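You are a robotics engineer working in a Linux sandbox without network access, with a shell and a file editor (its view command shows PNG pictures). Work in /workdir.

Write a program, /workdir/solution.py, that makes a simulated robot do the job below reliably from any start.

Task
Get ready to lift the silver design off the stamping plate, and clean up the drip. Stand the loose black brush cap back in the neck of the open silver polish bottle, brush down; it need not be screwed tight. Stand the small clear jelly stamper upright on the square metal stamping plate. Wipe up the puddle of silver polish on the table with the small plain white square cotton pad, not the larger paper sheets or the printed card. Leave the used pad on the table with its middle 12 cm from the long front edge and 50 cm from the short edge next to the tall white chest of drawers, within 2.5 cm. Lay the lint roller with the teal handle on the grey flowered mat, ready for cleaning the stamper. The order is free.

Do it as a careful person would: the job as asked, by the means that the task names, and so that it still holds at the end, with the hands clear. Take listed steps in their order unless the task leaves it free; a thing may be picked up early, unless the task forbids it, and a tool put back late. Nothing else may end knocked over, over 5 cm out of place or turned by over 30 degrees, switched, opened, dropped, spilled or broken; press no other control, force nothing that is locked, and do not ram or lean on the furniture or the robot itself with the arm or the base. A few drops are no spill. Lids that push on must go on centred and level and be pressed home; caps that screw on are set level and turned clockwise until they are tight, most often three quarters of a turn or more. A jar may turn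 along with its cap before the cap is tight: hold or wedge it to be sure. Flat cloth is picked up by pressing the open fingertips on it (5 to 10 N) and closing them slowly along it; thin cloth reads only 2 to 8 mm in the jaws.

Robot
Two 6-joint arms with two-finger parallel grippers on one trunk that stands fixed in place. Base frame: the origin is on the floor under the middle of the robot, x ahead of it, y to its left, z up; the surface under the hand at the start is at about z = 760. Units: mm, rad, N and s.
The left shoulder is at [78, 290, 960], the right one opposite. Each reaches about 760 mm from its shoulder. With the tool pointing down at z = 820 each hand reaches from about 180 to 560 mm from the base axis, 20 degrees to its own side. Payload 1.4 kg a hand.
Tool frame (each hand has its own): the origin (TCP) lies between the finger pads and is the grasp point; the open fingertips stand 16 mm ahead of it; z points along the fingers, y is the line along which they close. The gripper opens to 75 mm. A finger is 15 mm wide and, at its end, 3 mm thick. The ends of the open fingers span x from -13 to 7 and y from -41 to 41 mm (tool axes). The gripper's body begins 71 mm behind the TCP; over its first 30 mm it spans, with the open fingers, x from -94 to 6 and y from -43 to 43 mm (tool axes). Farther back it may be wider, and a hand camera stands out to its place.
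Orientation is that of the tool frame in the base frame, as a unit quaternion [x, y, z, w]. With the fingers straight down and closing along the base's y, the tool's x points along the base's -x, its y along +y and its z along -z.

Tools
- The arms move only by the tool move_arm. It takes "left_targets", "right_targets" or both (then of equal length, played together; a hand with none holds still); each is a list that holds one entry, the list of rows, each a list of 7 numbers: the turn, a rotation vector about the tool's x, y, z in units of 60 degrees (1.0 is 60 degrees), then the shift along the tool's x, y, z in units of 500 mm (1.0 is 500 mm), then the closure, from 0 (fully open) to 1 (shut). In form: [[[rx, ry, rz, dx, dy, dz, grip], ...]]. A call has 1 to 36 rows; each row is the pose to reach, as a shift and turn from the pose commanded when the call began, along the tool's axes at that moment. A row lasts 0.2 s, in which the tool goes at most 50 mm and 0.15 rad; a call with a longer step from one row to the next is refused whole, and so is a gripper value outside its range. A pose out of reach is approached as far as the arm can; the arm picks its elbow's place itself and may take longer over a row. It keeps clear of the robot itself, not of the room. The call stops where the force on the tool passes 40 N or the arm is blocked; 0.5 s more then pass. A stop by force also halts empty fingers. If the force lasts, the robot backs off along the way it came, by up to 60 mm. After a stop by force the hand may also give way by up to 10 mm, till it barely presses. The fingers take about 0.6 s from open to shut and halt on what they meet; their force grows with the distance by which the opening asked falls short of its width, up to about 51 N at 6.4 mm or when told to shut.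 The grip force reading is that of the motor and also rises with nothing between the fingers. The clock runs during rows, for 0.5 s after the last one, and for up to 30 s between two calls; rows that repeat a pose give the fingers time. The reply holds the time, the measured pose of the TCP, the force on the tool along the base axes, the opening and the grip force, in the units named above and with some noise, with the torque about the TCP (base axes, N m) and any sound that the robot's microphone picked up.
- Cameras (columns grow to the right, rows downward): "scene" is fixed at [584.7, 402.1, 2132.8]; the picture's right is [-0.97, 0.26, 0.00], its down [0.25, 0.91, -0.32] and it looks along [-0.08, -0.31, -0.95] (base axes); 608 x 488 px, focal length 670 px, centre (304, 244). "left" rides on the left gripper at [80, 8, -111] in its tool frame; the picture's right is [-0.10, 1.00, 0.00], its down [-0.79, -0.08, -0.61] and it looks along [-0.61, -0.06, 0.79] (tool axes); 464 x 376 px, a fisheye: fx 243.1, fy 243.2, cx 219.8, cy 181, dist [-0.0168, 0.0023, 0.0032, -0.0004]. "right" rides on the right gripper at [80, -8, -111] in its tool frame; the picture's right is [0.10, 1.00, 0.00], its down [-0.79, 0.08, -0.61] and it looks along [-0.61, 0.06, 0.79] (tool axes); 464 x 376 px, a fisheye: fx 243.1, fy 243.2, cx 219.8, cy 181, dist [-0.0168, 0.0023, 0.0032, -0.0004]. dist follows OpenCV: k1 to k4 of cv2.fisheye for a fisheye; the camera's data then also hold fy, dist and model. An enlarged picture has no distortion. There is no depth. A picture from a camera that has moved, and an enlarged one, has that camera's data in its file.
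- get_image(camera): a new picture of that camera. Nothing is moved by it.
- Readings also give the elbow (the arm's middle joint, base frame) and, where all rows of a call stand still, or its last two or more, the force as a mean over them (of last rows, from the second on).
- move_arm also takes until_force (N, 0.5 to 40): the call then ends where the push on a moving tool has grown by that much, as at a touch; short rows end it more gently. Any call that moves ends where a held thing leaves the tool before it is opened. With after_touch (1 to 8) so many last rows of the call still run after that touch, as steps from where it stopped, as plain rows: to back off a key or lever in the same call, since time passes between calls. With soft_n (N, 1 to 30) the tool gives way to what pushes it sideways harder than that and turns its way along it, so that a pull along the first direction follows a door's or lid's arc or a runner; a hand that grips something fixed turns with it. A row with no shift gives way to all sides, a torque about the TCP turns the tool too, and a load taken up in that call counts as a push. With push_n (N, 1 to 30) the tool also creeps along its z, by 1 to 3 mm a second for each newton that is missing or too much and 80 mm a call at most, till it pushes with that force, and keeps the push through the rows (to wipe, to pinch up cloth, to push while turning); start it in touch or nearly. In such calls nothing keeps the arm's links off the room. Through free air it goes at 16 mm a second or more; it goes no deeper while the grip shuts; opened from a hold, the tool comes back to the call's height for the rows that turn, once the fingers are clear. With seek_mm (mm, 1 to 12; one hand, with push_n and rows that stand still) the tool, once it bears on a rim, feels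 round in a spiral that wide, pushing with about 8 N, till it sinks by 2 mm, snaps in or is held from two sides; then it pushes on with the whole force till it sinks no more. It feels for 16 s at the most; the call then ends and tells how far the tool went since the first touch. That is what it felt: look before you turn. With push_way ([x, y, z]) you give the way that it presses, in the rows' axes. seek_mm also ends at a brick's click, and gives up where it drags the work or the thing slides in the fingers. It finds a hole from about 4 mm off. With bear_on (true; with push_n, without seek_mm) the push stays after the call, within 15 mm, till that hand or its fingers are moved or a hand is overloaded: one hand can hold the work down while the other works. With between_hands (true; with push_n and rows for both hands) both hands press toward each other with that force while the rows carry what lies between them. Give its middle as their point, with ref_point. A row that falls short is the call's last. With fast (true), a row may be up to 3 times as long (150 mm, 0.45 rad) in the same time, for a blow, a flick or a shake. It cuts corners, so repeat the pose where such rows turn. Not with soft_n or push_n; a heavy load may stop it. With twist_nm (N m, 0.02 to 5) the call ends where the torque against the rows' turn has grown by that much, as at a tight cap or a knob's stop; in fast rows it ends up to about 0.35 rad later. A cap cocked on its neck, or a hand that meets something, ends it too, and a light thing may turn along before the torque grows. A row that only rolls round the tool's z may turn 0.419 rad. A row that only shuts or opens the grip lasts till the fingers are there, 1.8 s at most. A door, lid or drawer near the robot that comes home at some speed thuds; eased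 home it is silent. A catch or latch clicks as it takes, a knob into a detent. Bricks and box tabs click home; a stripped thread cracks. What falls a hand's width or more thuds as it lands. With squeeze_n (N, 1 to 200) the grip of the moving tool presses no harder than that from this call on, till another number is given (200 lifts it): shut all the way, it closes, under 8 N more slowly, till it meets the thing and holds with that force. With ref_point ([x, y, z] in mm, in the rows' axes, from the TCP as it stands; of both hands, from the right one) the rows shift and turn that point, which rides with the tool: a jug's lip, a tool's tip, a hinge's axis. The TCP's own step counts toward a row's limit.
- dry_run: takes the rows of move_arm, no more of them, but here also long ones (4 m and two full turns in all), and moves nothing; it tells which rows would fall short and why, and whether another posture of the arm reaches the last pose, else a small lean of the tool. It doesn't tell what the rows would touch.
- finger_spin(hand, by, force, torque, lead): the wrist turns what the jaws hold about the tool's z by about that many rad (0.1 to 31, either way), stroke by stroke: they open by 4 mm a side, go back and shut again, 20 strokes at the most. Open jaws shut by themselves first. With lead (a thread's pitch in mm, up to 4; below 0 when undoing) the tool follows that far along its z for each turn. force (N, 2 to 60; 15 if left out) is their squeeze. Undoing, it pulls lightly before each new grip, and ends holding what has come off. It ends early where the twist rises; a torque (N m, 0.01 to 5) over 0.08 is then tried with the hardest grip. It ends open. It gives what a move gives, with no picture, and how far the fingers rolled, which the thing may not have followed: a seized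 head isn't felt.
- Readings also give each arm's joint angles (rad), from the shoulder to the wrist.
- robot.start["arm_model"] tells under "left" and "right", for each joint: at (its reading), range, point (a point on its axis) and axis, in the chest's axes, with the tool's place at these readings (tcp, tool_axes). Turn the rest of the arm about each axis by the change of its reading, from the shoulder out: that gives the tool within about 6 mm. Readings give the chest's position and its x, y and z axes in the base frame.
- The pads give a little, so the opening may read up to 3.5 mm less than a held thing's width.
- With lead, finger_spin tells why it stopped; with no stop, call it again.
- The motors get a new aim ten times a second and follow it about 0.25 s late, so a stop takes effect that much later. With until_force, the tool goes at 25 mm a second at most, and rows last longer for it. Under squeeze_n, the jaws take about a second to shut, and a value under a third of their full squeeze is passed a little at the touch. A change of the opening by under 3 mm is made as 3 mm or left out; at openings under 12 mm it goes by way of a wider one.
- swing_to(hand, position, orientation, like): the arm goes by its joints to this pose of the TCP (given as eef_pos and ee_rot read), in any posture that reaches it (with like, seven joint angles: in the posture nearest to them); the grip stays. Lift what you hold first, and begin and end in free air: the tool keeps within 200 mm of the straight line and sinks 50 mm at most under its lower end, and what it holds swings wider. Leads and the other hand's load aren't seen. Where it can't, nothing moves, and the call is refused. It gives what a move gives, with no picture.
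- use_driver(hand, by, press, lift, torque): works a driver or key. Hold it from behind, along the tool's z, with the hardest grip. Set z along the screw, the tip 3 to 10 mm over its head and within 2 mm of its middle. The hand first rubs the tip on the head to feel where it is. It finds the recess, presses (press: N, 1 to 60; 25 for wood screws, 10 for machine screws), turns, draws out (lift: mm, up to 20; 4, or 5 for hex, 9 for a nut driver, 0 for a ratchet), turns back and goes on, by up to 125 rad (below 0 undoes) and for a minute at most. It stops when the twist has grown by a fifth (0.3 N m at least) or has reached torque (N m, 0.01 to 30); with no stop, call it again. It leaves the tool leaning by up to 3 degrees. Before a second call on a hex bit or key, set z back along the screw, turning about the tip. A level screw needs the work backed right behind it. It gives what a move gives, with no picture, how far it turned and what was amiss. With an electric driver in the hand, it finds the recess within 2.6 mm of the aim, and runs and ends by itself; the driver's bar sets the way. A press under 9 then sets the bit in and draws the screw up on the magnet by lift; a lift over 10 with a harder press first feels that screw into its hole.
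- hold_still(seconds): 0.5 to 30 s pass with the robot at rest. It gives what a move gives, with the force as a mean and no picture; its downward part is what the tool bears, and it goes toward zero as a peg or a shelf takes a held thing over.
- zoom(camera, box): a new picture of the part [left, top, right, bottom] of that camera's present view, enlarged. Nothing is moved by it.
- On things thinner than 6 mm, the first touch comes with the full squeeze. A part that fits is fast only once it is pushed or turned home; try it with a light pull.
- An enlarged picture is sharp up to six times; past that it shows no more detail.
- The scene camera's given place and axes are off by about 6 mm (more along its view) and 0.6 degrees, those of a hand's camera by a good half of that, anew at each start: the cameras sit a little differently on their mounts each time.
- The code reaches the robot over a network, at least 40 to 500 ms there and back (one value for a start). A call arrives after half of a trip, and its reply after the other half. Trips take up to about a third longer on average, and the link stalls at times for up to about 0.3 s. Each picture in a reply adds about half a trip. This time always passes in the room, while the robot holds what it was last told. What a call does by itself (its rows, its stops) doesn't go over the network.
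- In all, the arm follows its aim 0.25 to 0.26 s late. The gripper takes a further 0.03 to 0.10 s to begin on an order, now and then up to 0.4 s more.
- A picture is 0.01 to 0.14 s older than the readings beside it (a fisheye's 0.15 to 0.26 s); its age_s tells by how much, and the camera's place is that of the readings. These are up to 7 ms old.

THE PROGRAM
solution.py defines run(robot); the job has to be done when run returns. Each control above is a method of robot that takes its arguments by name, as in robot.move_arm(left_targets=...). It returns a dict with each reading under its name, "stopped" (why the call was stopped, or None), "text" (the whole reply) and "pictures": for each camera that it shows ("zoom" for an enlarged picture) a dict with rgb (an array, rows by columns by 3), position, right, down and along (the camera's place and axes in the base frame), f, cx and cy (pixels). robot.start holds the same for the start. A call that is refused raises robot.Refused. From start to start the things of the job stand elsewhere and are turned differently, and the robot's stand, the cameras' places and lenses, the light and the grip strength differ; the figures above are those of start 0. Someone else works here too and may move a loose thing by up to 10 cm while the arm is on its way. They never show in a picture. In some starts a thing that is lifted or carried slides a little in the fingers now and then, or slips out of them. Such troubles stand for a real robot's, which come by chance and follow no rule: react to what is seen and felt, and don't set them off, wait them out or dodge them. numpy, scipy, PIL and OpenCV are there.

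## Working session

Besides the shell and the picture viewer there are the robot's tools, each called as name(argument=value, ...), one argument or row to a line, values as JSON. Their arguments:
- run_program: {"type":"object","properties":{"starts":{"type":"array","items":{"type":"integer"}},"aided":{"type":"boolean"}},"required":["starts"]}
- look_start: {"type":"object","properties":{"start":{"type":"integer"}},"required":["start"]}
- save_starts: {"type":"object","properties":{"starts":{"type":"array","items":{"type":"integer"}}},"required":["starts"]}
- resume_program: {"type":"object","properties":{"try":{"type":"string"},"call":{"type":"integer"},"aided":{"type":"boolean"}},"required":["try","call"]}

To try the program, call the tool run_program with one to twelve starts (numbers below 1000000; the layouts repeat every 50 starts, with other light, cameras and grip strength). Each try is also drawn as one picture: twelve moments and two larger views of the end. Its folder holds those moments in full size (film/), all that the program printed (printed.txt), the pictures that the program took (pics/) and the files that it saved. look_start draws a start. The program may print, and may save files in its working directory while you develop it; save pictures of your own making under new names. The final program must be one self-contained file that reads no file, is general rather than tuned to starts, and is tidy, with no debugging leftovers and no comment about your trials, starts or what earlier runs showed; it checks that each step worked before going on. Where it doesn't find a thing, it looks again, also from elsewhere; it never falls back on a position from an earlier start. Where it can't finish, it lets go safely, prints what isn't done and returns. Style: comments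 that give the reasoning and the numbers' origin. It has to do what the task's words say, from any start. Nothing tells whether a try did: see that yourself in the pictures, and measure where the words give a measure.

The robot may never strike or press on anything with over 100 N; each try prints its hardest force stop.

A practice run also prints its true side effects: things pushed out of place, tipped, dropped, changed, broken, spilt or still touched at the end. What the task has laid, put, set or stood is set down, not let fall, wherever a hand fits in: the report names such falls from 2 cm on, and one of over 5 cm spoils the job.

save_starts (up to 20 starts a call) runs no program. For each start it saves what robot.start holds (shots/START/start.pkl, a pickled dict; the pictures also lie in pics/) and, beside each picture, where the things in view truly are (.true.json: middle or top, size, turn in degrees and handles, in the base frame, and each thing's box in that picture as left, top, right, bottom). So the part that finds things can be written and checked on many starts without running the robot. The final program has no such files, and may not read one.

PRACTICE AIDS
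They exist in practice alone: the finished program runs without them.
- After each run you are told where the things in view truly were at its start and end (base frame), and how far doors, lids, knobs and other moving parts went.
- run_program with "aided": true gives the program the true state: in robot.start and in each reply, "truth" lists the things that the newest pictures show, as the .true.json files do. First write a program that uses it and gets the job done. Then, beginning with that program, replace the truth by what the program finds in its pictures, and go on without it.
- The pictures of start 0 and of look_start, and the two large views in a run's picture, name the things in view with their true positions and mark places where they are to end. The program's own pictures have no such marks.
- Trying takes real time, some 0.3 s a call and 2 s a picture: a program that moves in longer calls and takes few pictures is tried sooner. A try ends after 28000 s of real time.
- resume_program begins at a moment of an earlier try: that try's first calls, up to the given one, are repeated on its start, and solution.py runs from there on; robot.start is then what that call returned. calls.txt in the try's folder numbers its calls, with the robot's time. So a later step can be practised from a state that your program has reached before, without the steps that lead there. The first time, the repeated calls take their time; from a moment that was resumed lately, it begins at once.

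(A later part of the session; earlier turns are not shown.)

View /workdir/v/a.png

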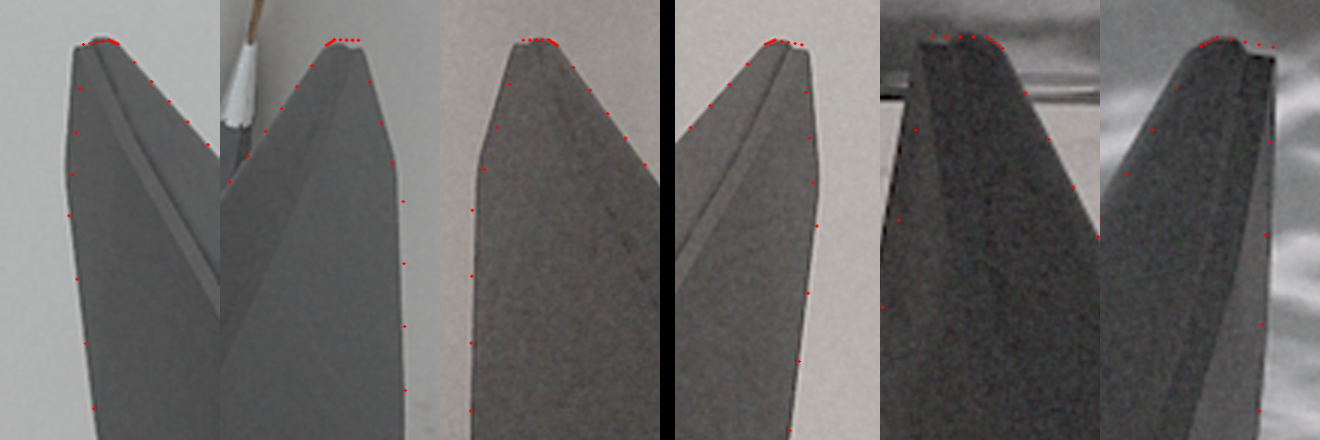

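```bash
cd /workdir; python - <<'E'
s=open('src/a_core.py').read()
a=s.index('# ---------------------------------------------------------------- arms')
open('src/a_core.py','w').write(s[:a].rstrip()+'\n')
arm='\n\n'+s[a:]
arm=arm.replace('''    # Expected sizes of: joint offsets, the shoulder's place, the camera's turn, the links' sag.
    PRIOR = np.array([0.04] * 6 + [8.0] * 3 + [0.004] * 3 + [0.015] * 2)
''','''    # Expected sizes of: joint offsets, the shoulder's place, the links' sag.
    PRIOR = np.array([0.04] * 6 + [8.0] * 3 + [0.015] * 2)
    # A joint sticks till its aim is this far off (measured, and taken a little short).
    STICK = np.array([0.0045, 0.0105, 0.004, 0.002, 0.005, 0.004])
''')
arm=arm.replace('errors[12] *','errors[9] *').replace('errors[13] *','errors[10] *')
arm=arm.replace('''    def _camera(self, p, R, errors):
        return p + R @ self.mount[0], R @ self.mount[1] @ spin(errors[9:12])
''','''    def _camera(self, p, R):
        return p + R @ self.mount[0], R @ self.mount[1]

    def find_fingers(self):
        """Corrects the camera's place on the hand by the outlines of the open fingers."""
        p, R = self.pose()
        view = self.enlarged(p + np.array([[6, 39, 15], [6, -39, 15]]) @ R.T, 14).placed(*self.mount)
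        finger = polyline(FINGER, 4) + [0, self.width() / 2, 0]
        offset = np.zeros(3)
        for blur, reach, step, halvings in ((3, 12, 1, 0), (1.2, 1, 0.25, 1)):
            edges = Edges(view, blur)
            offset, score = search(lambda v: edges.score([v[:, None] + finger * [1, s, 1] for s in (1, -1)]),
                                   offset, [reach] * 3, [step] * 3, halvings)
        if score > 0.55:
            self.mount = self.mount[0] - offset, self.mount[1]
        return score > 0.55
''')
arm=arm.replace('self._camera(*self.pose(), self.errors)','self._camera(*self.pose())').replace('self._camera(*self._modelled(qs, errors), errors)','self._camera(*self._modelled(qs, errors))')
arm=arm.replace('R = view.R @ (self.mount[1] @ spin(self.errors[9:12])).T','R = view.R @ self.mount[1].T')
arm=arm.replace('OPEN = 75.0\n','''OPEN = 75.0
# A finger's outline as its camera sees it, in tool axes, with y counted from the pad.
FINGER = np.array([(-29, 0, -14), (-20.5, 0, 0), (-8, 0, 15.5), (6.5, 0, 15.5), (6.5, 1.9, 15.8), (6.5, 2.3, 15.2),
                   (6.5, 4.3, 4), (6.5, 6.4, -8), (6.5, 7.8, -16)])
''')
a=arm.index('    def shift(');b=arm.index('    def settle(')
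arm=arm[:a]+'''    def shift(self, p, R, step=12, opening=None, **options):
        """Goes straight to a true pose near by. Each joint's aim leads it by as much as it sticks."""
        p0, R0 = self.pose()
        now, aim = self.inverse(*self.reading())[0], self.inverse(*self.aim)[0]
        parts = np.linspace(0, 1, int(np.linalg.norm(p - p0) // 20) + 2)[:, None]
        q, _ = self.solve(p0 + parts * (p - p0), spin(parts * rotvec(R @ R0.T)) @ R0)
        way = np.clip(np.diff(q, axis=0) / 0.0015, -1, 1)
        lead = way * np.clip(np.sign(way) * (aim - now), self.STICK, 2.5 * self.STICK)
        stations = now + q - q[0] + np.vstack([lead[:1], lead])
        stations = np.clip(stations, LOW + 0.005, HIGH - 0.005)
        stations[:, 2] = np.maximum(stations[:, 2], FOREARM_BEND + 0.08)
        return self.play(self.rows(stations, step), opening, **options)

'''+arm[b:]
open('src/c_arm.py','w').write(arm)
o=open('src/b_outline.py').read()
o+='''

def polyline(vertices, count):
    """Lines through vertices (..., n, 3), each side cut into count pieces."""
    return np.concatenate([np.linspace(vertices[..., i, :], vertices[..., i + 1, :], count, endpoint=False, axis=-2)
                           for i in range(vertices.shape[-2] - 1)] + [vertices[..., -1:, :]], -2)
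'''
open('src/b_outline.py','w').write(o)
E
mv src/c_plan.py src/d_plan.py
cat >> dev.py <<'E'
def keep(tag,view,**extra):
    with open('views.pkl','ab') as f: pickle.dump((tag,dict(view.__dict__),extra),f)
def views(run,M):
    out=[];f=open(f'/workdir/runs/{run}/views.pkl','rb')
    while True:
        try: t,d,e=pickle.load(f)
        except EOFError: return out
        v=M.View.__new__(M.View);v.__dict__.update(d);v.tag=t;v.extra=e;out.append(v)
E
cat > exp1.py <<'E'
import sys; sys.path.insert(0,'/workdir')
import dev; M=dev.load(); globals().update({k:v for k,v in M.__dict__.items() if not k.startswith('__')})
np.set_printoptions(precision=1,suppress=True,linewidth=170)
def setup(robot):
    arms={h:Arm(robot,h) for h in ('left','right')}
    for a in arms.values():
        a.park=a.inverse(np.array([130,-490*a.sign,1010.]),leaning(-1.22*a.sign,0.))[0]
        a.swing([a.inverse(np.array([300,-470*a.sign,1000.]),leaning(-.6*a.sign,0.))[0]])
        if not a.find_fingers(): print('NO FINGERS')
        a.swing([a.park])
    sc=SceneCamera(robot);mat=Mat(sc)
    for a in arms.values(): a.mat=mat
    T=dev.things(robot.start);m=np.array(T['flowered work mat']['centre'])
    W=lambda p: mat.centre+turn(2,mat.yaw)@(np.array(p,float)-m)
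    for v in mat.views: dev.keep('mat',v,centre=mat.centre,yaw=mat.yaw,T=T)
    dev.keep('scene',sc.picture())
    for v in sc.cover(corners(mat.centre+[-280,50,0],(170,480)),.9): dev.keep('front',v)
    return arms,sc,mat,T,m,W
def calib(a,mat,spots=((-130,90,900,.25,0),(-60,60,880,.55,1.5),(-60,60,880,.55,-1.5),(-30,40,880,.75,0)),looks={}):
    for dx,dy,z,lean,roll in spots:
        p=mat.centre*[1,1,0]+[dx,-a.sign*dy,z];az=np.arctan2(*(p-a.shoulder)[1::-1])
        q,sp=a.solve(p,leaning(az,lean)@turn(2,roll))
        if sp<3: continue
        a.swing([q]);p0=a.pose()[0];v=a.locate()
        if v is None: print('calib failed');continue
        dev.keep('calib',v)
        for k,c in looks.items():
            pts=np.array([at_height(c,761),at_height(c,815)])
            if a.camera().inset(pts).min()>25: dev.keep(k,a.enlarged(pts,22),at=c)
def xyz(x,z): return np.stack([x[...,0],x[...,1],z+0*x[...,0]],-1)
def cap_lines(top,axis,eye): return [arc(top,axis,7.9,eye,.9,5.38,21),arc(top+32*axis,axis,8,eye,-1.3,1.3,17)]+flanks(top,top+32*axis,8,eye)
def fit(view,lines,x,reach,step):
    E=Edges(view,3);x,s=search(lambda x:E.score(lines(x)),x,reach,step)
    E=Edges(view,1.3);return search(lambda x:E.score(lines(x)),x,step,np.array(step)/2,2)
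def run(robot):
    robot=dev.Rec(robot)
    arms,sc,mat,T,m,W=setup(robot)
    import feas
    bot=W(T['silver stamping polish']['centre']);st=W(T['jelly stamper']['centre'])
    b=heading(np.radians(25)+mat.yaw);mouth=W(m+[-7,-15,9])-b*-2.5
    obs=feas.obstacles(mat.centre,bot,st);obs2=feas.obstacles(mat.centre,None,st).tolist()+[(bot[0],bot[1],14,793)]
    for a in arms.values():
        calib(a,mat,looks=dict(bottle=bot,stamper=st));a.swing([a.park])
    best=(np.inf,)
    for a in arms.values():
        pitch,roll,s=combinations(np.radians(np.arange(40,62,2.)),np.radians(np.arange(-20,21,2.5)),[16.,20.,24.])
        R=grasp_axes(b,-UP,pitch,roll)
        corner=np.array([6.5,0,15.5]);drop=8-1.5-11*np.abs(np.sin(roll))
        p=mouth-s[:,None]*b-R@corner+(drop/np.cos(roll))[:,None]*(np.cos(pitch)[:,None]*R[...,0]+np.sin(pitch)[:,None]*R[...,2])
        c1=strain(a,p,R,28,obs,45)+(roll/.35)**2+((pitch-.95)/.5)**2
        for i in np.argsort(c1)[:150]:
            if not np.isfinite(c1[i]): break
            yaw=np.radians(np.arange(0,360,3.));R2=grasp_axes(-UP,heading(0.),np.full(len(yaw),pitch[i]),yaw)
            held=R[i].T@(mouth-p[i]);p2=at_height(bot,797)-R2@held
            c=c1[i]+strain(a,p2,R2,24,obs2,0,lift=55);j=c.argmin()
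            if c[j]<best[0]: best=(c[j],a,p[i],R[i],p2[j],R2[j],held,np.degrees([pitch[i],roll[i],yaw[j]]),s[i],c1[i])
    print(best[0],best[1].side,best[6:])
    _,a,p,R,p2,R2,held=best[:7]
    def settle(p,R,within,tries=6):
        out=[]
        for k in range(tries+1):
            ok=a.locate();h,A=a.pose();miss=max(np.linalg.norm(h-p),40*np.linalg.norm(rotvec(A@R.T)));out.append(miss if ok else -miss)
            if miss<within or k==tries: return np.array(out)
            a.shift(p,R)
    a.swing([a.solve(drawn_back(a,p,R,130),R)[0],a.solve(drawn_back(a,p,R,40),R)[0]],opening=28)
    print('pre',settle(drawn_back(a,p,R,40),R,2));v=a.enlarged(np.array([mouth-35*b,mouth+30*b]),14);dev.keep('lying',v)
    top=mouth-32*b;x,s=fit(v,lambda x:cap_lines(xyz(x,770),heading(x[...,2]),v.C),[*top[:2],np.radians(25)],[6,6,.2],[1,1,.04]);print('cap',x[:2]-top[:2],np.degrees(x[2]),s)
    p=p+xyz(x,770)-top;top=xyz(x,770);b=heading(x[2]);mouth=top+32*b
    a.shift(p+8*UP,R);print('near',settle(p+8*UP,R,1.5))
    a.shift(p,R);print('at',settle(p,R,1),a.pose()[0]-p,a.reply[a.side+'_contact_force'])
    pp,RR=a.pose();htop=RR.T@(top-pp);axis=RR.T@b;h=[*htop,np.arctan2(-axis[0],axis[2])];h[1]=0;print('held',htop,np.degrees(h[3]))
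    print('w',a.jaws(0,squeeze_n=20))
    print(a.shift(drawn_back(a,p,R,80),R),a.width())
    ax=lambda t:np.stack([-np.sin(t),0*t,np.cos(t)],-1)
    def look(tag,extra=()):
        pp,RR=a.pose();v=a.enlarged(np.array([pp+RR@h[:3],pp+RR@(h[:3]+61*ax(np.array(h[3]))),*extra]),22);dev.keep(tag,v,pose=(pp,RR),h=h)
        u=v.placed(*a.mount);x,s=fit(u,lambda x:cap_lines(x[...,:3],ax(x[...,3]),u.C),h,[3,.5,3,.1],[.75,.5,.75,.025])
        print(tag,x[:3],round(np.degrees(x[3]),1),'tip',x[:3]+61*ax(x[3]),round(s,2));return v,x
    look('lifted')
    a.swing([a.solve(p2+110*UP,R2)[0],a.solve(p2+60*UP,R2)[0]],step=25)
    def target(z):
        A=spin(np.cross(R2@ax(h[3]),-UP))@R2;return at_height(bot,z)-A@(h[:3]+61*ax(h[3])),A
    h=np.array(h);p3,R3=target(830)
    print('hover',settle(p3-5*unit(R3[:,2]*[1,1,0]),R3,2))
    v,h=look('hover',[at_height(bot,790)])
    x,s=fit(v,lambda x:[arc(xyz(x,808),UP,r,v.C) for r in (4.25,5.8)],bot[:2],[3,3],[.3,.3]);print('neck',x-bot[:2],s);bot=x
    for z,within in ((818,1),(812,.7),(805,1),(795,1.2),(784,.7),(777,1),(770,1.5)):
        p3,R3=target(z);r=a.shift(p3,R3);miss=settle(p3,R3,within,3);pp,RR=a.pose()
        print(z,r,miss,pp+RR@(h[:3]+61*ax(h[3]))-at_height(bot,z),a.reply[a.side+'_contact_force']);look(str(z),[at_height(bot,780)])
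    a.jaws(26);look('open',[at_height(bot,780)])
    print(a.shift(p3+45*UP,R3));a.locate();dev.keep('after',a.enlarged(np.array([at_height(bot,761),at_height(bot,830)]),20),at=bot)
    a.swing([a.solve(p2+110*UP,R2)[0],a.park]);sc.picture()
    print([(t['name'],t['centre'],t['tilt']) for t in robot.last['truth'] if 'cap' in t['name'] or 'silver' in t['name']])
E
echo "import sys; sys.path.insert(0,'/workdir')
from exp1 import run" > solution.py; python -c "import exp1"
```

```text
(no output)
```

run_program(
  starts=[4,1],
  aided=true,
)

```text
start 4: the program ran to its end; ended at 333 s after 199 calls; force stops 0; side effects: none; picture: runs/012_start4/film.png
truly, at the start (base frame, mm): polish brush cap middle [591.0, -15.0, 770.0], turned 32.0 degrees; silver stamping polish middle [530.0, -147.0, 785.0], turned -17.0 degrees; jelly stamper middle [720.0, 177.0, 784.0], turned 75.0 degrees; penguin stamping plate middle [589.0, 12.0, 762.0], turned 126.0 degrees; cotton pad middle [350.0, -150.0, 761.0], its own corners [[319.0, -127.0, 761.0], [327.0, -181.0, 761.0], [381.0, -173.0, 761.0], [373.0, -119.0, 761.0]], 100% lying open; table front strip top [305.0, 0.0, 760.0], turned -90.0 degrees; lint roller middle [358.0, 186.0, 783.0], turned 73.0 degrees; flowered work mat middle [598.0, 0.0, 761.0], turned -90.0 degrees; sticky roll middle [373.0, 236.0, 783.0], turned to -0.0 degrees (shut 0.0, open 360.0); practice nail on the grey stand middle [483.0, 115.0, 778.0], turned -78.0 degrees; practice nail on the white stand middle [490.0, 170.0, 778.0], turned -95.0 degrees; polish brush cap middle [505.0, -255.0, 798.0], turned -115.0 degrees; blue stamping polish middle [505.0, -255.0, 783.0], turned -115.0 degrees; practice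 nail on the pink stand middle [500.0, 255.0, 777.0], turned -86.0 degrees; polish brush cap middle [515.0, -315.0, 798.0], turned -101.0 degrees; practice nail on the black stand middle [550.0, 175.0, 778.0], turned -104.0 degrees
truly, at the end (base frame, mm): polish brush cap middle [533.0, -153.0, 808.0], turned -55.0 degrees; silver stamping polish middle [533.0, -151.0, 785.0], turned -16.0 degrees; jelly stamper middle [720.0, 177.0, 784.0], turned 75.0 degrees; penguin stamping plate middle [590.0, 12.0, 762.0], turned 127.0 degrees; cotton pad middle [350.0, -150.0, 761.0], its own corners [[319.0, -127.0, 761.0], [327.0, -181.0, 761.0], [381.0, -173.0, 761.0], [373.0, -119.0, 761.0]], 100% lying open; table front strip top [305.0, 0.0, 760.0], turned -90.0 degrees; lint roller middle [358.0, 186.0, 783.0], turned 73.0 degrees; flowered work mat middle [598.0, 0.0, 761.0], turned -90.0 degrees; sticky roll middle [373.0, 236.0, 783.0], turned to -0.0 degrees (shut 0.0, open 360.0)
truly, parts that move: sticky roll turns from 0 (shut) to 360 (open) degrees: -0 at the start, -0 to -0 on the way, -0 at the end; jelly stamper head slides from 0 (shut) to 4 (open) mm: -0 at the start, -0 to -0 on the way, -0 at the end
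0.14021110192520977 right (array([-16.41,   0.  ,  25.15]), array([52.,  0., 54.]), np.float64(24.0), np.float64(0.011563014778453014))
pre [3.69 3.33 1.58]
cap [-0.62  0.38] 25.572957795130822 0.66890085
near [1.73 1.52 1.61 0.42]
at [3.73 0.82] [ 0.26 -0.27 -0.73] [-0.3, 0.2, 1.8]
held [8.46 0.36 4.78] 51.89190540337684
w 15.1
None 15.1
lifted [9.21 0.12 3.19] 51.7 tip [-38.67   0.12  40.98] 0.56
hover [3.38 2.28 2.32 2.36 2.18 1.52]
hover [ 9.86 -0.12  1.6 ] 50.6 tip [-37.3   -0.12  40.28] 0.68
neck [-0.56  0.6 ] 0.23190492
818 None [3.74 3.6  5.21 3.58] [-1.27 -0.2  -3.46] [0.6, 1.1, -1.0]
818 [ 9.86 -0.06  1.78] 51.0 tip [-37.54  -0.06  40.17] 0.7
812 None [1.12 0.32] [-0.04  0.23 -0.33] [-4.2, -4.0, 0.1]
812 [ 9.86 -0.06  1.78] 51.0 tip [-37.54  -0.06  40.17] 0.7
805 None [1.29 2.5  2.39 1.47] [-0.82 -1.27 -0.7 ] [-0.2, -0.3, -1.8]
805 [10.14 -0.12  1.22] 50.8 tip [-37.14  -0.12  39.76] 0.67
795 None [3.04 3.05 1.84 1.69] [-1.36 -1.42 -0.54] [0.2, -0.1, -2.8]
795 [9.96 0.   1.78] 51.2 tip [-37.57   0.    40.03] 0.69
784 None [2.15 1.57 2.12 1.45] [ 1.08  0.34 -1.15] [3.2, 2.1, -1.6]
784 [10.71 -0.19 -0.09] 47.8 tip [-34.46  -0.19  40.9 ] 0.58
777 None [5.4  5.43 5.25 5.25] [ 3.13 -0.61  4.92] [1.7, 1.8, 1.9]
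777 [ 9.86 -0.12  1.78] 51.0 tip [-37.54  -0.12  40.17] 0.62
770 None [11.87 11.95 11.96 12.  ] [ 5.15 -4.57 12.01] [-0.6, 1.6, 4.2]
770 [ 9.96 -0.12  1.6 ] 51.0 tip [-37.45  -0.12  39.99] 0.68
open [ 6.49 -0.88 -1.4 ] 46.7 tip [-37.91  -0.88  40.43] 0.25
None
[('polish brush cap', [533.0, -153.0, 808.0], 21), ('silver stamping polish', [533.0, -151.0, 785.0], 0)]

start 1: the program ran to its end; ended at 211 s after 170 calls; force stops 0; side effects: none; picture: runs/012_start1/film.png
truly, at the start (base frame, mm): polish brush cap middle [591.0, 35.0, 770.0], turned 32.0 degrees; silver stamping polish middle [506.0, 38.0, 785.0], turned 76.0 degrees; jelly stamper middle [612.0, 233.0, 784.0], turned 47.0 degrees; penguin stamping plate middle [589.0, 62.0, 762.0], turned 126.0 degrees; cotton pad middle [350.0, -100.0, 761.0], its own corners [[319.0, -77.0, 761.0], [327.0, -131.0, 761.0], [381.0, -123.0, 761.0], [373.0, -69.0, 761.0]], 100% lying open; table front strip top [305.0, 50.0, 760.0], turned -90.0 degrees; lint roller middle [381.0, 378.0, 783.0], turned -129.0 degrees; flowered work mat middle [598.0, 50.0, 761.0], turned -90.0 degrees; practice nail on the grey stand middle [483.0, 165.0, 778.0], turned -78.0 degrees; sticky roll middle [349.0, 338.0, 783.0], turned to -0.0 degrees (shut 0.0, open 360.0); practice nail on the white stand middle [490.0, 220.0, 778.0], turned -95.0 degrees; polish brush cap middle [505.0, -205.0, 798.0], turned -115.0 degrees; blue stamping polish middle [505.0, -205.0, 783.0], turned -115.0 degrees; practice nail on the pink stand middle [500.0, 305.0, 777.0], turned -86.0 degrees; practice nail on the black stand middle [550.0, 225.0, 778.0], turned -104.0 degrees; polish brush cap middle [515.0, -265.0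, 798.0], turned -101.0 degrees
truly, at the end (base frame, mm): polish brush cap middle [507.0, 37.0, 804.0], turned 103.0 degrees; silver stamping polish middle [507.0, 37.0, 785.0], turned 77.0 degrees; jelly stamper middle [612.0, 233.0, 784.0], turned 47.0 degrees; penguin stamping plate middle [589.0, 62.0, 762.0], turned 126.0 degrees; cotton pad middle [350.0, -100.0, 761.0], its own corners [[319.0, -77.0, 761.0], [327.0, -131.0, 761.0], [381.0, -123.0, 761.0], [373.0, -69.0, 761.0]], 100% lying open; table front strip top [305.0, 50.0, 760.0], turned -90.0 degrees; lint roller middle [381.0, 378.0, 783.0], turned -129.0 degrees; flowered work mat middle [598.0, 50.0, 761.0], turned -90.0 degrees; sticky roll middle [349.0, 338.0, 783.0], turned to -0.0 degrees (shut 0.0, open 360.0)
truly, parts that move: sticky roll turns from 0 (shut) to 360 (open) degrees: -0 at the start, -0 to -0 on the way, -0 at the end; jelly stamper head slides from 0 (shut) to 4 (open) mm: -0 at the start, -0 to -0 on the way, -0 at the end
0.3269212151325193 right (array([-16.77,  -0.  ,  23.92]), array([ 56. ,   2.5, 258. ]), np.float64(24.0), np.float64(0.15838864039985667))
pre [4.48 1.92]
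cap [0.25 0.62] 25.572957795130822 0.70245796
near [4.23 3.22 1.54 3.86 3.15 1.2 ]
at [0.72] [ 0.49 -0.39 -0.36] [-1.3, -0.7, 1.9]
held [9.81 0.57 5.6 ] 55.97957135051227
w 15.4
None 15.4
lifted [10.09  0.44  7.66] 60.8 tip [-43.17   0.44  37.41] 0.66
hover [3.67 8.   1.02]
hover [10.46  0.5   6.25] 59.6 tip [-42.13   0.5   37.16] 0.58
neck [ 0.15 -2.77] 0.36128917
818 None [1.52 0.83] [ 0.61 -0.06 -0.62] [4.5, 0.9, -0.9]
818 [10.56  0.44  6.07] 59.4 tip [-41.94   0.44  37.13] 0.64
812 None [1.69 1.6  1.93 1.39] [1.62 0.61 0.69] [-5.6, -0.4, 1.2]
812 [9.24 0.62 8.69] 60.6 tip [-43.92   0.62  38.6 ] 0.57
805 None [1.78 2.67 1.18 0.95] [ 1.06  0.54 -0.55] [-3.4, 0.0, 0.1]
805 [9.43 0.62 8.32] 60.5 tip [-43.64   0.62  38.39] 0.6
795 None [0.78] [ 0.57  0.37 -0.52] [-6.0, -0.7, 0.6]
795 [10.46  0.44  6.16] 59.4 tip [-42.03   0.44  37.23] 0.69
784 None [1.   1.06 3.06 1.93] [ 0.97  0.44 -1.67] [4.0, -0.1, -0.8]
784 [10.37  0.44  6.25] 59.4 tip [-42.13   0.44  37.32] 0.68
777 None [0.89] [0.51 0.66 0.15] [-6.9, -0.9, 0.5]
777 [9.43 0.62 8.32] 60.5 tip [-43.64   0.62  38.39] 0.62
770 None [7.19 6.8  1.11] [1.05 1.49 0.8 ] [-0.6, 1.1, 1.3]
770 [9.15 0.19 9.44] 61.7 tip [-44.56   0.19  38.35] 0.58
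open [14.31  0.94  4.38] 59.2 tip [-38.09   0.94  35.61] 0.6
None
[('polish brush cap', [507.0, 37.0, 804.0], 0), ('silver stamping polish', [507.0, 37.0, 785.0], 0)]
```

```bash
cd /workdir; cat > t7.py <<'E'
from tools import *
import dev,time;M=dev.load();globals().update(M.__dict__)
ims=[]
for run in ('012_start4','012_start1'):
    for v in dev.views(run,M):
        if v.tag in ('hover','812','784','777','770','open','after','bottle'):
            im=cv2.resize(bright(v.rgb,.7),(300,300),interpolation=cv2.INTER_AREA);cv2.putText(im,run[-1]+v.tag,(3,14),0,.5,(255,255,0));ims.append(im)
print(len(ims));save('v/a.png',tile(ims,6))
E
python t7.py
```

```text
25
```

View /workdir/v/a.png

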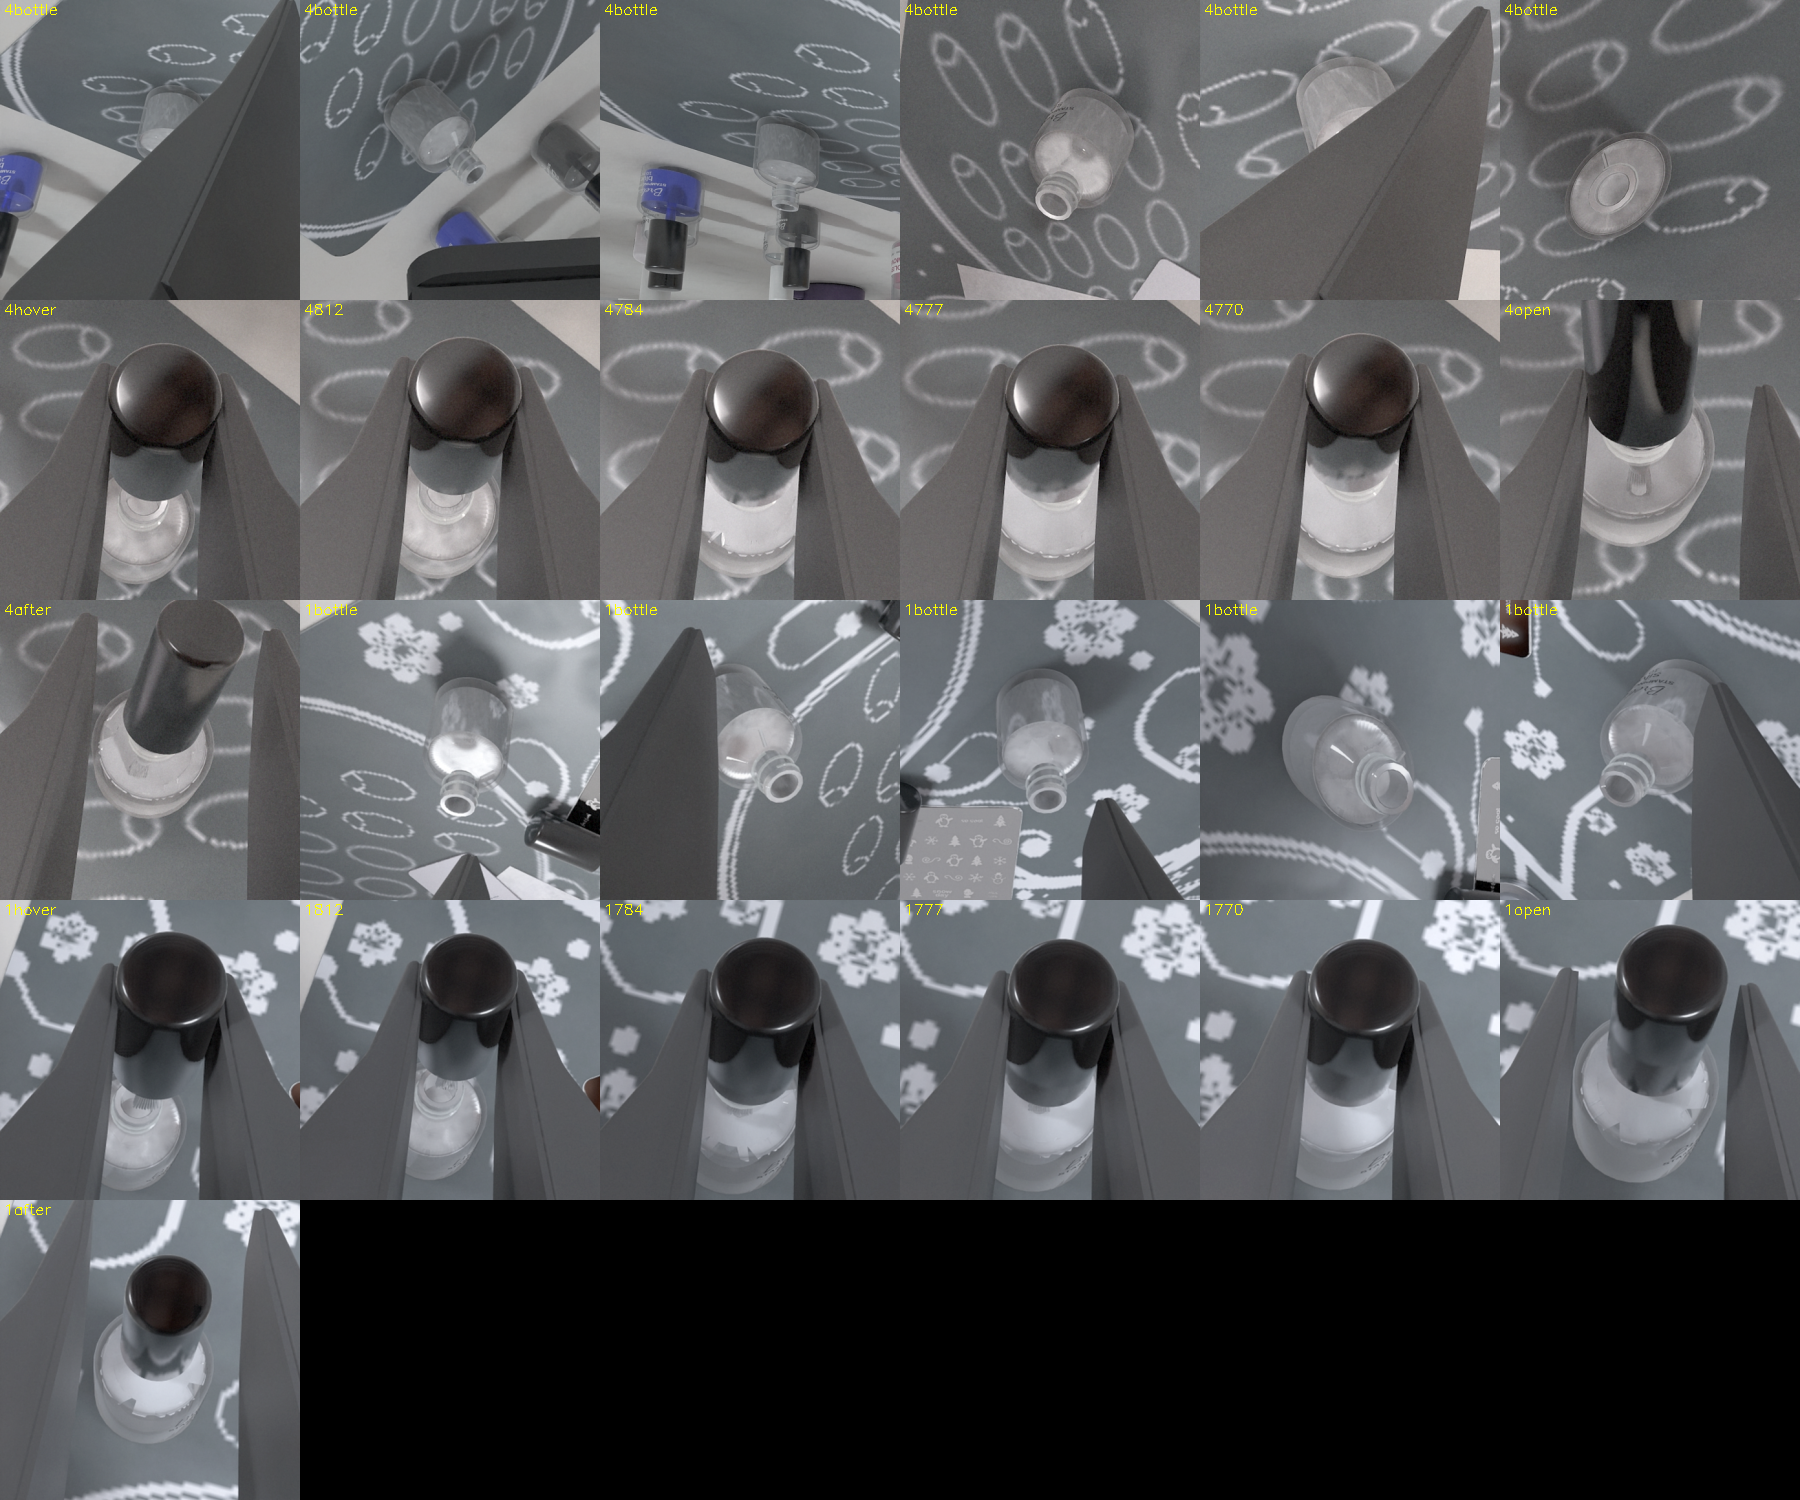

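```bash
cd /workdir; cat > t8.py <<'E'
from tools import *
import dev,time,sys;M=dev.load();globals().update(M.__dict__)
from scipy import ndimage
np.set_printoptions(precision=2,suppress=True,linewidth=170)
runs=sys.argv[1:]
ims=[]
for tag,rs,zs in (('bottle',np.arange(2,16,.125),np.arange(758,812,.25)),('stamper',np.arange(6,20,.125),np.arange(758,824,.25))):
    G=[[Edges(v,1.1) for v in dev.views(r,M) if v.tag==tag] for r in runs];G=[g for g in G if g]
    at=[g[0].view.extra['at'][:2].copy() for g in G]
    def ring(E,xy,r,z):
        c=np.stack(np.broadcast_arrays(xy[...,0],xy[...,1],z),-1);a=arc(c,UP,1,E.view.C,count=41)
        return E.score([c[...,None,:]+(a-c[...,None,:])*np.asarray(r)[...,None,None]])
    Z,Rr=np.meshgrid(zs,rs,indexing='ij')
    for it in range(3):
        S=np.mean([ring(E,a,Rr,Z) for g,a in zip(G,at) for E in g],0)
        pk=np.argwhere((S==ndimage.maximum_filter(S,(9,5)))&(S>.1));pk=sorted(pk,key=lambda k:-S[tuple(k)])[:12]
        for i,g in enumerate(G): at[i],s=search(lambda x:sum(ring(E,x,Rr[tuple(k)],Z[tuple(k)]) for E in g for k in pk[:6]),at[i],[1,1],[.25,.25],2)
    print(tag,[len(g) for g in G],[a-g[0].view.extra['at'][:2] for a,g in zip(at,G)]);print([(float(Rr[tuple(k)]),float(Z[tuple(k)]),round(float(S[tuple(k)]),2)) for k in pk])
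    ims.append(cv2.resize(np.uint8(np.clip(S[::-1]*600,0,255)),None,fx=1.5,fy=3))
ims+= [cv2.resize(bright(E.view.rgb,.7),(396,396)) for g in G for E in g][:0]
st=tile([cv2.resize(bright(E.view.rgb,.7),(264,264)) for g in G for E in g][:12],4)
save('v/a.png',np.hstack([tile(ims,2)[:792],np.pad(st,((0,792-len(st)),(0,0),(0,0)))]))
E
python t8.py 012_start4 012_start1
```

```text
bottle [6, 5] [array([-0.12,  0.06]), array([-0.19, -0.06])]
[(4.125, 808.5, 0.58), (12.75, 787.0, 0.49), (5.625, 808.5, 0.46), (13.75, 762.25, 0.34), (5.0, 809.25, 0.32), (12.5, 765.75, 0.29), (14.25, 789.0, 0.28), (11.625, 785.75, 0.27), (5.875, 806.75, 0.27), (13.875, 790.75, 0.26), (6.25, 804.0, 0.23), (4.125, 796.5, 0.21)]
stamper [6, 5] [array([-0.06,  0.44]), array([-0.19,  0.19])]
[(14.875, 761.5, 0.43), (16.625, 804.25, 0.38), (16.75, 799.5, 0.37), (13.5, 760.5, 0.33), (11.25, 817.25, 0.27), (13.125, 816.25, 0.25), (14.625, 802.75, 0.24), (13.625, 803.0, 0.22), (13.75, 801.5, 0.21), (12.375, 801.25, 0.2), (14.75, 800.5, 0.2), (17.0, 763.25, 0.19)]
```

View /workdir/v/a.png

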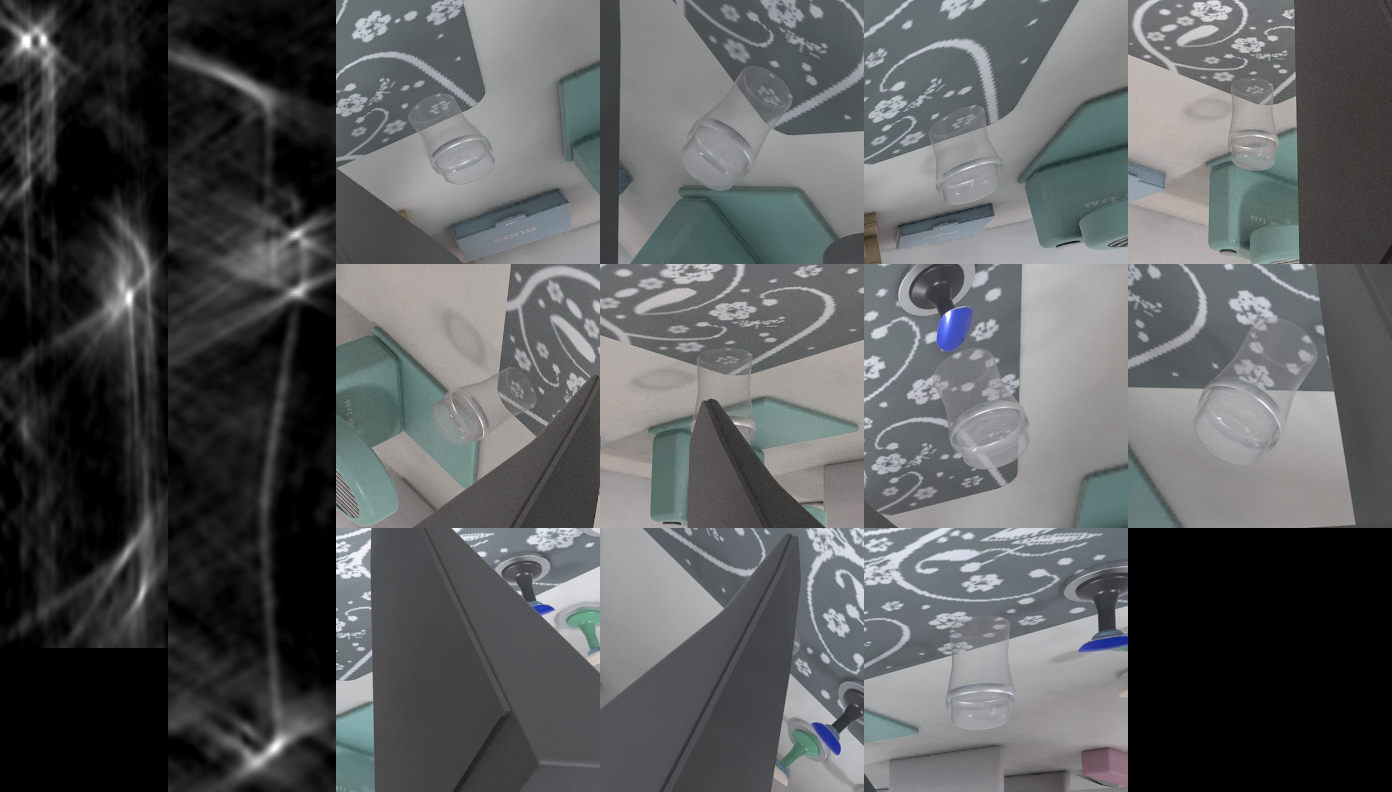

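```bash
cd /workdir; cat > t7.py <<'E'
from tools import *
import dev,time;M=dev.load();globals().update(M.__dict__)
from exp1 import fit,xyz,cap_lines
np.set_printoptions(precision=2,suppress=True,linewidth=170)
ims=[];ax=lambda t:np.stack([-np.sin(t),0*t,np.cos(t)],-1)
for run in ('012_start4','012_start1'):
    V=dev.views(run,M);bot=[v for v in V if v.tag=='bottle'][0].extra['at']
    for v in V:
        if 'pose' in v.extra and v.tag not in('lifted',):
            p,R=v.extra['pose'];u=v.placed(R.T@(v.C-p),R.T@v.R)
            h,s=fit(u,lambda x:cap_lines(x[...,:3],ax(x[...,3]),u.C),v.extra['h'],[3,.5,3,.1],[.75,.5,.75,.025])
            rings=[(12.75,787),(13.75,762.25)]+([(4.125,808.5),(5.625,808.5)] if v.tag in('hover','818','812') else [])
            L=lambda x:[arc(xyz(x,z),UP,r,v.C,-1.3,1.3) for r,z in rings]
            E=Edges(v,1.3);x,s2=search(lambda x:E.score(L(x)),bot[:2],[5,5],[.25,.25],1)
            top=p+R@h[:3];A=R@ax(h[3])
            print(run[-1],v.tag,'bottle',x-bot[:2],round(s2,2),'mouth',top+32*A-[*bot[:2],0],'tip',top+60*A-[*bot[:2],0],'cam',unit(v.C-top)[:2])
            if v.tag in('hover','784','777'):
                v.rgb=bright(v.rgb,.7);im=draw(v,L(x),scale=1);draw(v,cap_lines(top,A,v.C),im,(0,255,0),1);ims.append(im)
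save('v/a.png',tile(ims,3))
E
python t7.py
```

```text
4 hover bottle [-0.62  0.12] 0.59 mouth [ -3.31   4.84 860.56] tip [ -2.99   4.35 832.56] cam [-0.17  0.31]
4 818 bottle [-0.5  0. ] 0.56 mouth [ -1.76   0.43 843.43] tip [ -2.02   0.55 815.43] cam [-0.15  0.29]
4 812 bottle [-0.62  0.  ] 0.56 mouth [ -0.69   0.75 840.55] tip [ -0.79   0.98 812.56] cam [-0.16  0.29]
4 805 bottle [-0.5  -0.12] 0.46 mouth [ -1.41  -0.43 833.76] tip [ -1.56  -0.43 805.76] cam [-0.15  0.3 ]
4 795 bottle [-0.5  -0.12] 0.49 mouth [ -1.91  -0.72 823.41] tip [ -2.22  -0.6  795.42] cam [-0.15  0.3 ]
4 784 bottle [-0.38  0.25] 0.35 mouth [  0.94   0.2  813.61] tip [  1.87  -0.83 785.65] cam [-0.16  0.29]
4 777 bottle [ 0.   -0.25] 0.56 mouth [  2.04   0.34 810.8 ] tip [  2.42   0.19 782.8 ] cam [-0.17  0.3 ]
4 770 bottle [ 1.88 -3.  ] 0.46 mouth [  3.32  -2.52 811.02] tip [  4.36  -3.67 783.07] cam [-0.2   0.34]
4 open bottle [ 2.25 -3.88] 0.49 mouth [ -4.53  -1.19 790.58] tip [ -3.83  -3.17 762.66] cam [-0.13  0.28]
1 hover bottle [ 0.12 -0.38] 0.56 mouth [  2.13  -6.36 860.04] tip [  2.61  -7.98 832.09] cam [ 0.01 -0.41]
1 818 bottle [ 0.12 -0.5 ] 0.59 mouth [  0.67  -2.86 846.56] tip [  0.68  -2.77 818.56] cam [ 0.03 -0.46]
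1 812 bottle [-0.12 -0.5 ] 0.54 mouth [  1.45  -1.35 839.41] tip [  1.83  -1.79 811.41] cam [ 0.02 -0.46]
1 805 bottle [ 0.12 -0.38] 0.58 mouth [  0.99  -1.56 831.52] tip [  1.28  -1.9  803.52] cam [ 0.02 -0.46]
1 795 bottle [ 0.38 -0.38] 0.58 mouth [  0.61  -2.43 823.53] tip [  0.64  -2.31 795.53] cam [ 0.03 -0.46]
1 784 bottle [ 0.38 -1.25] 0.49 mouth [  1.02  -2.32 811.24] tip [  1.03  -2.21 783.24] cam [ 0.02 -0.46]
1 777 bottle [ 0.25 -1.12] 0.5 mouth [  0.71  -1.4  804.22] tip [  0.71  -1.78 776.22] cam [ 0.03 -0.46]
1 770 bottle [ 1.   -1.38] 0.46 mouth [  0.45  -0.86 797.08] tip [  0.94  -1.49 769.09] cam [ 0.02 -0.47]
1 open bottle [ 1.  -1.5] 0.78 mouth [  1.24  -1.81 801.66] tip [  1.49  -1.55 773.66] cam [ 0.02 -0.48]
```

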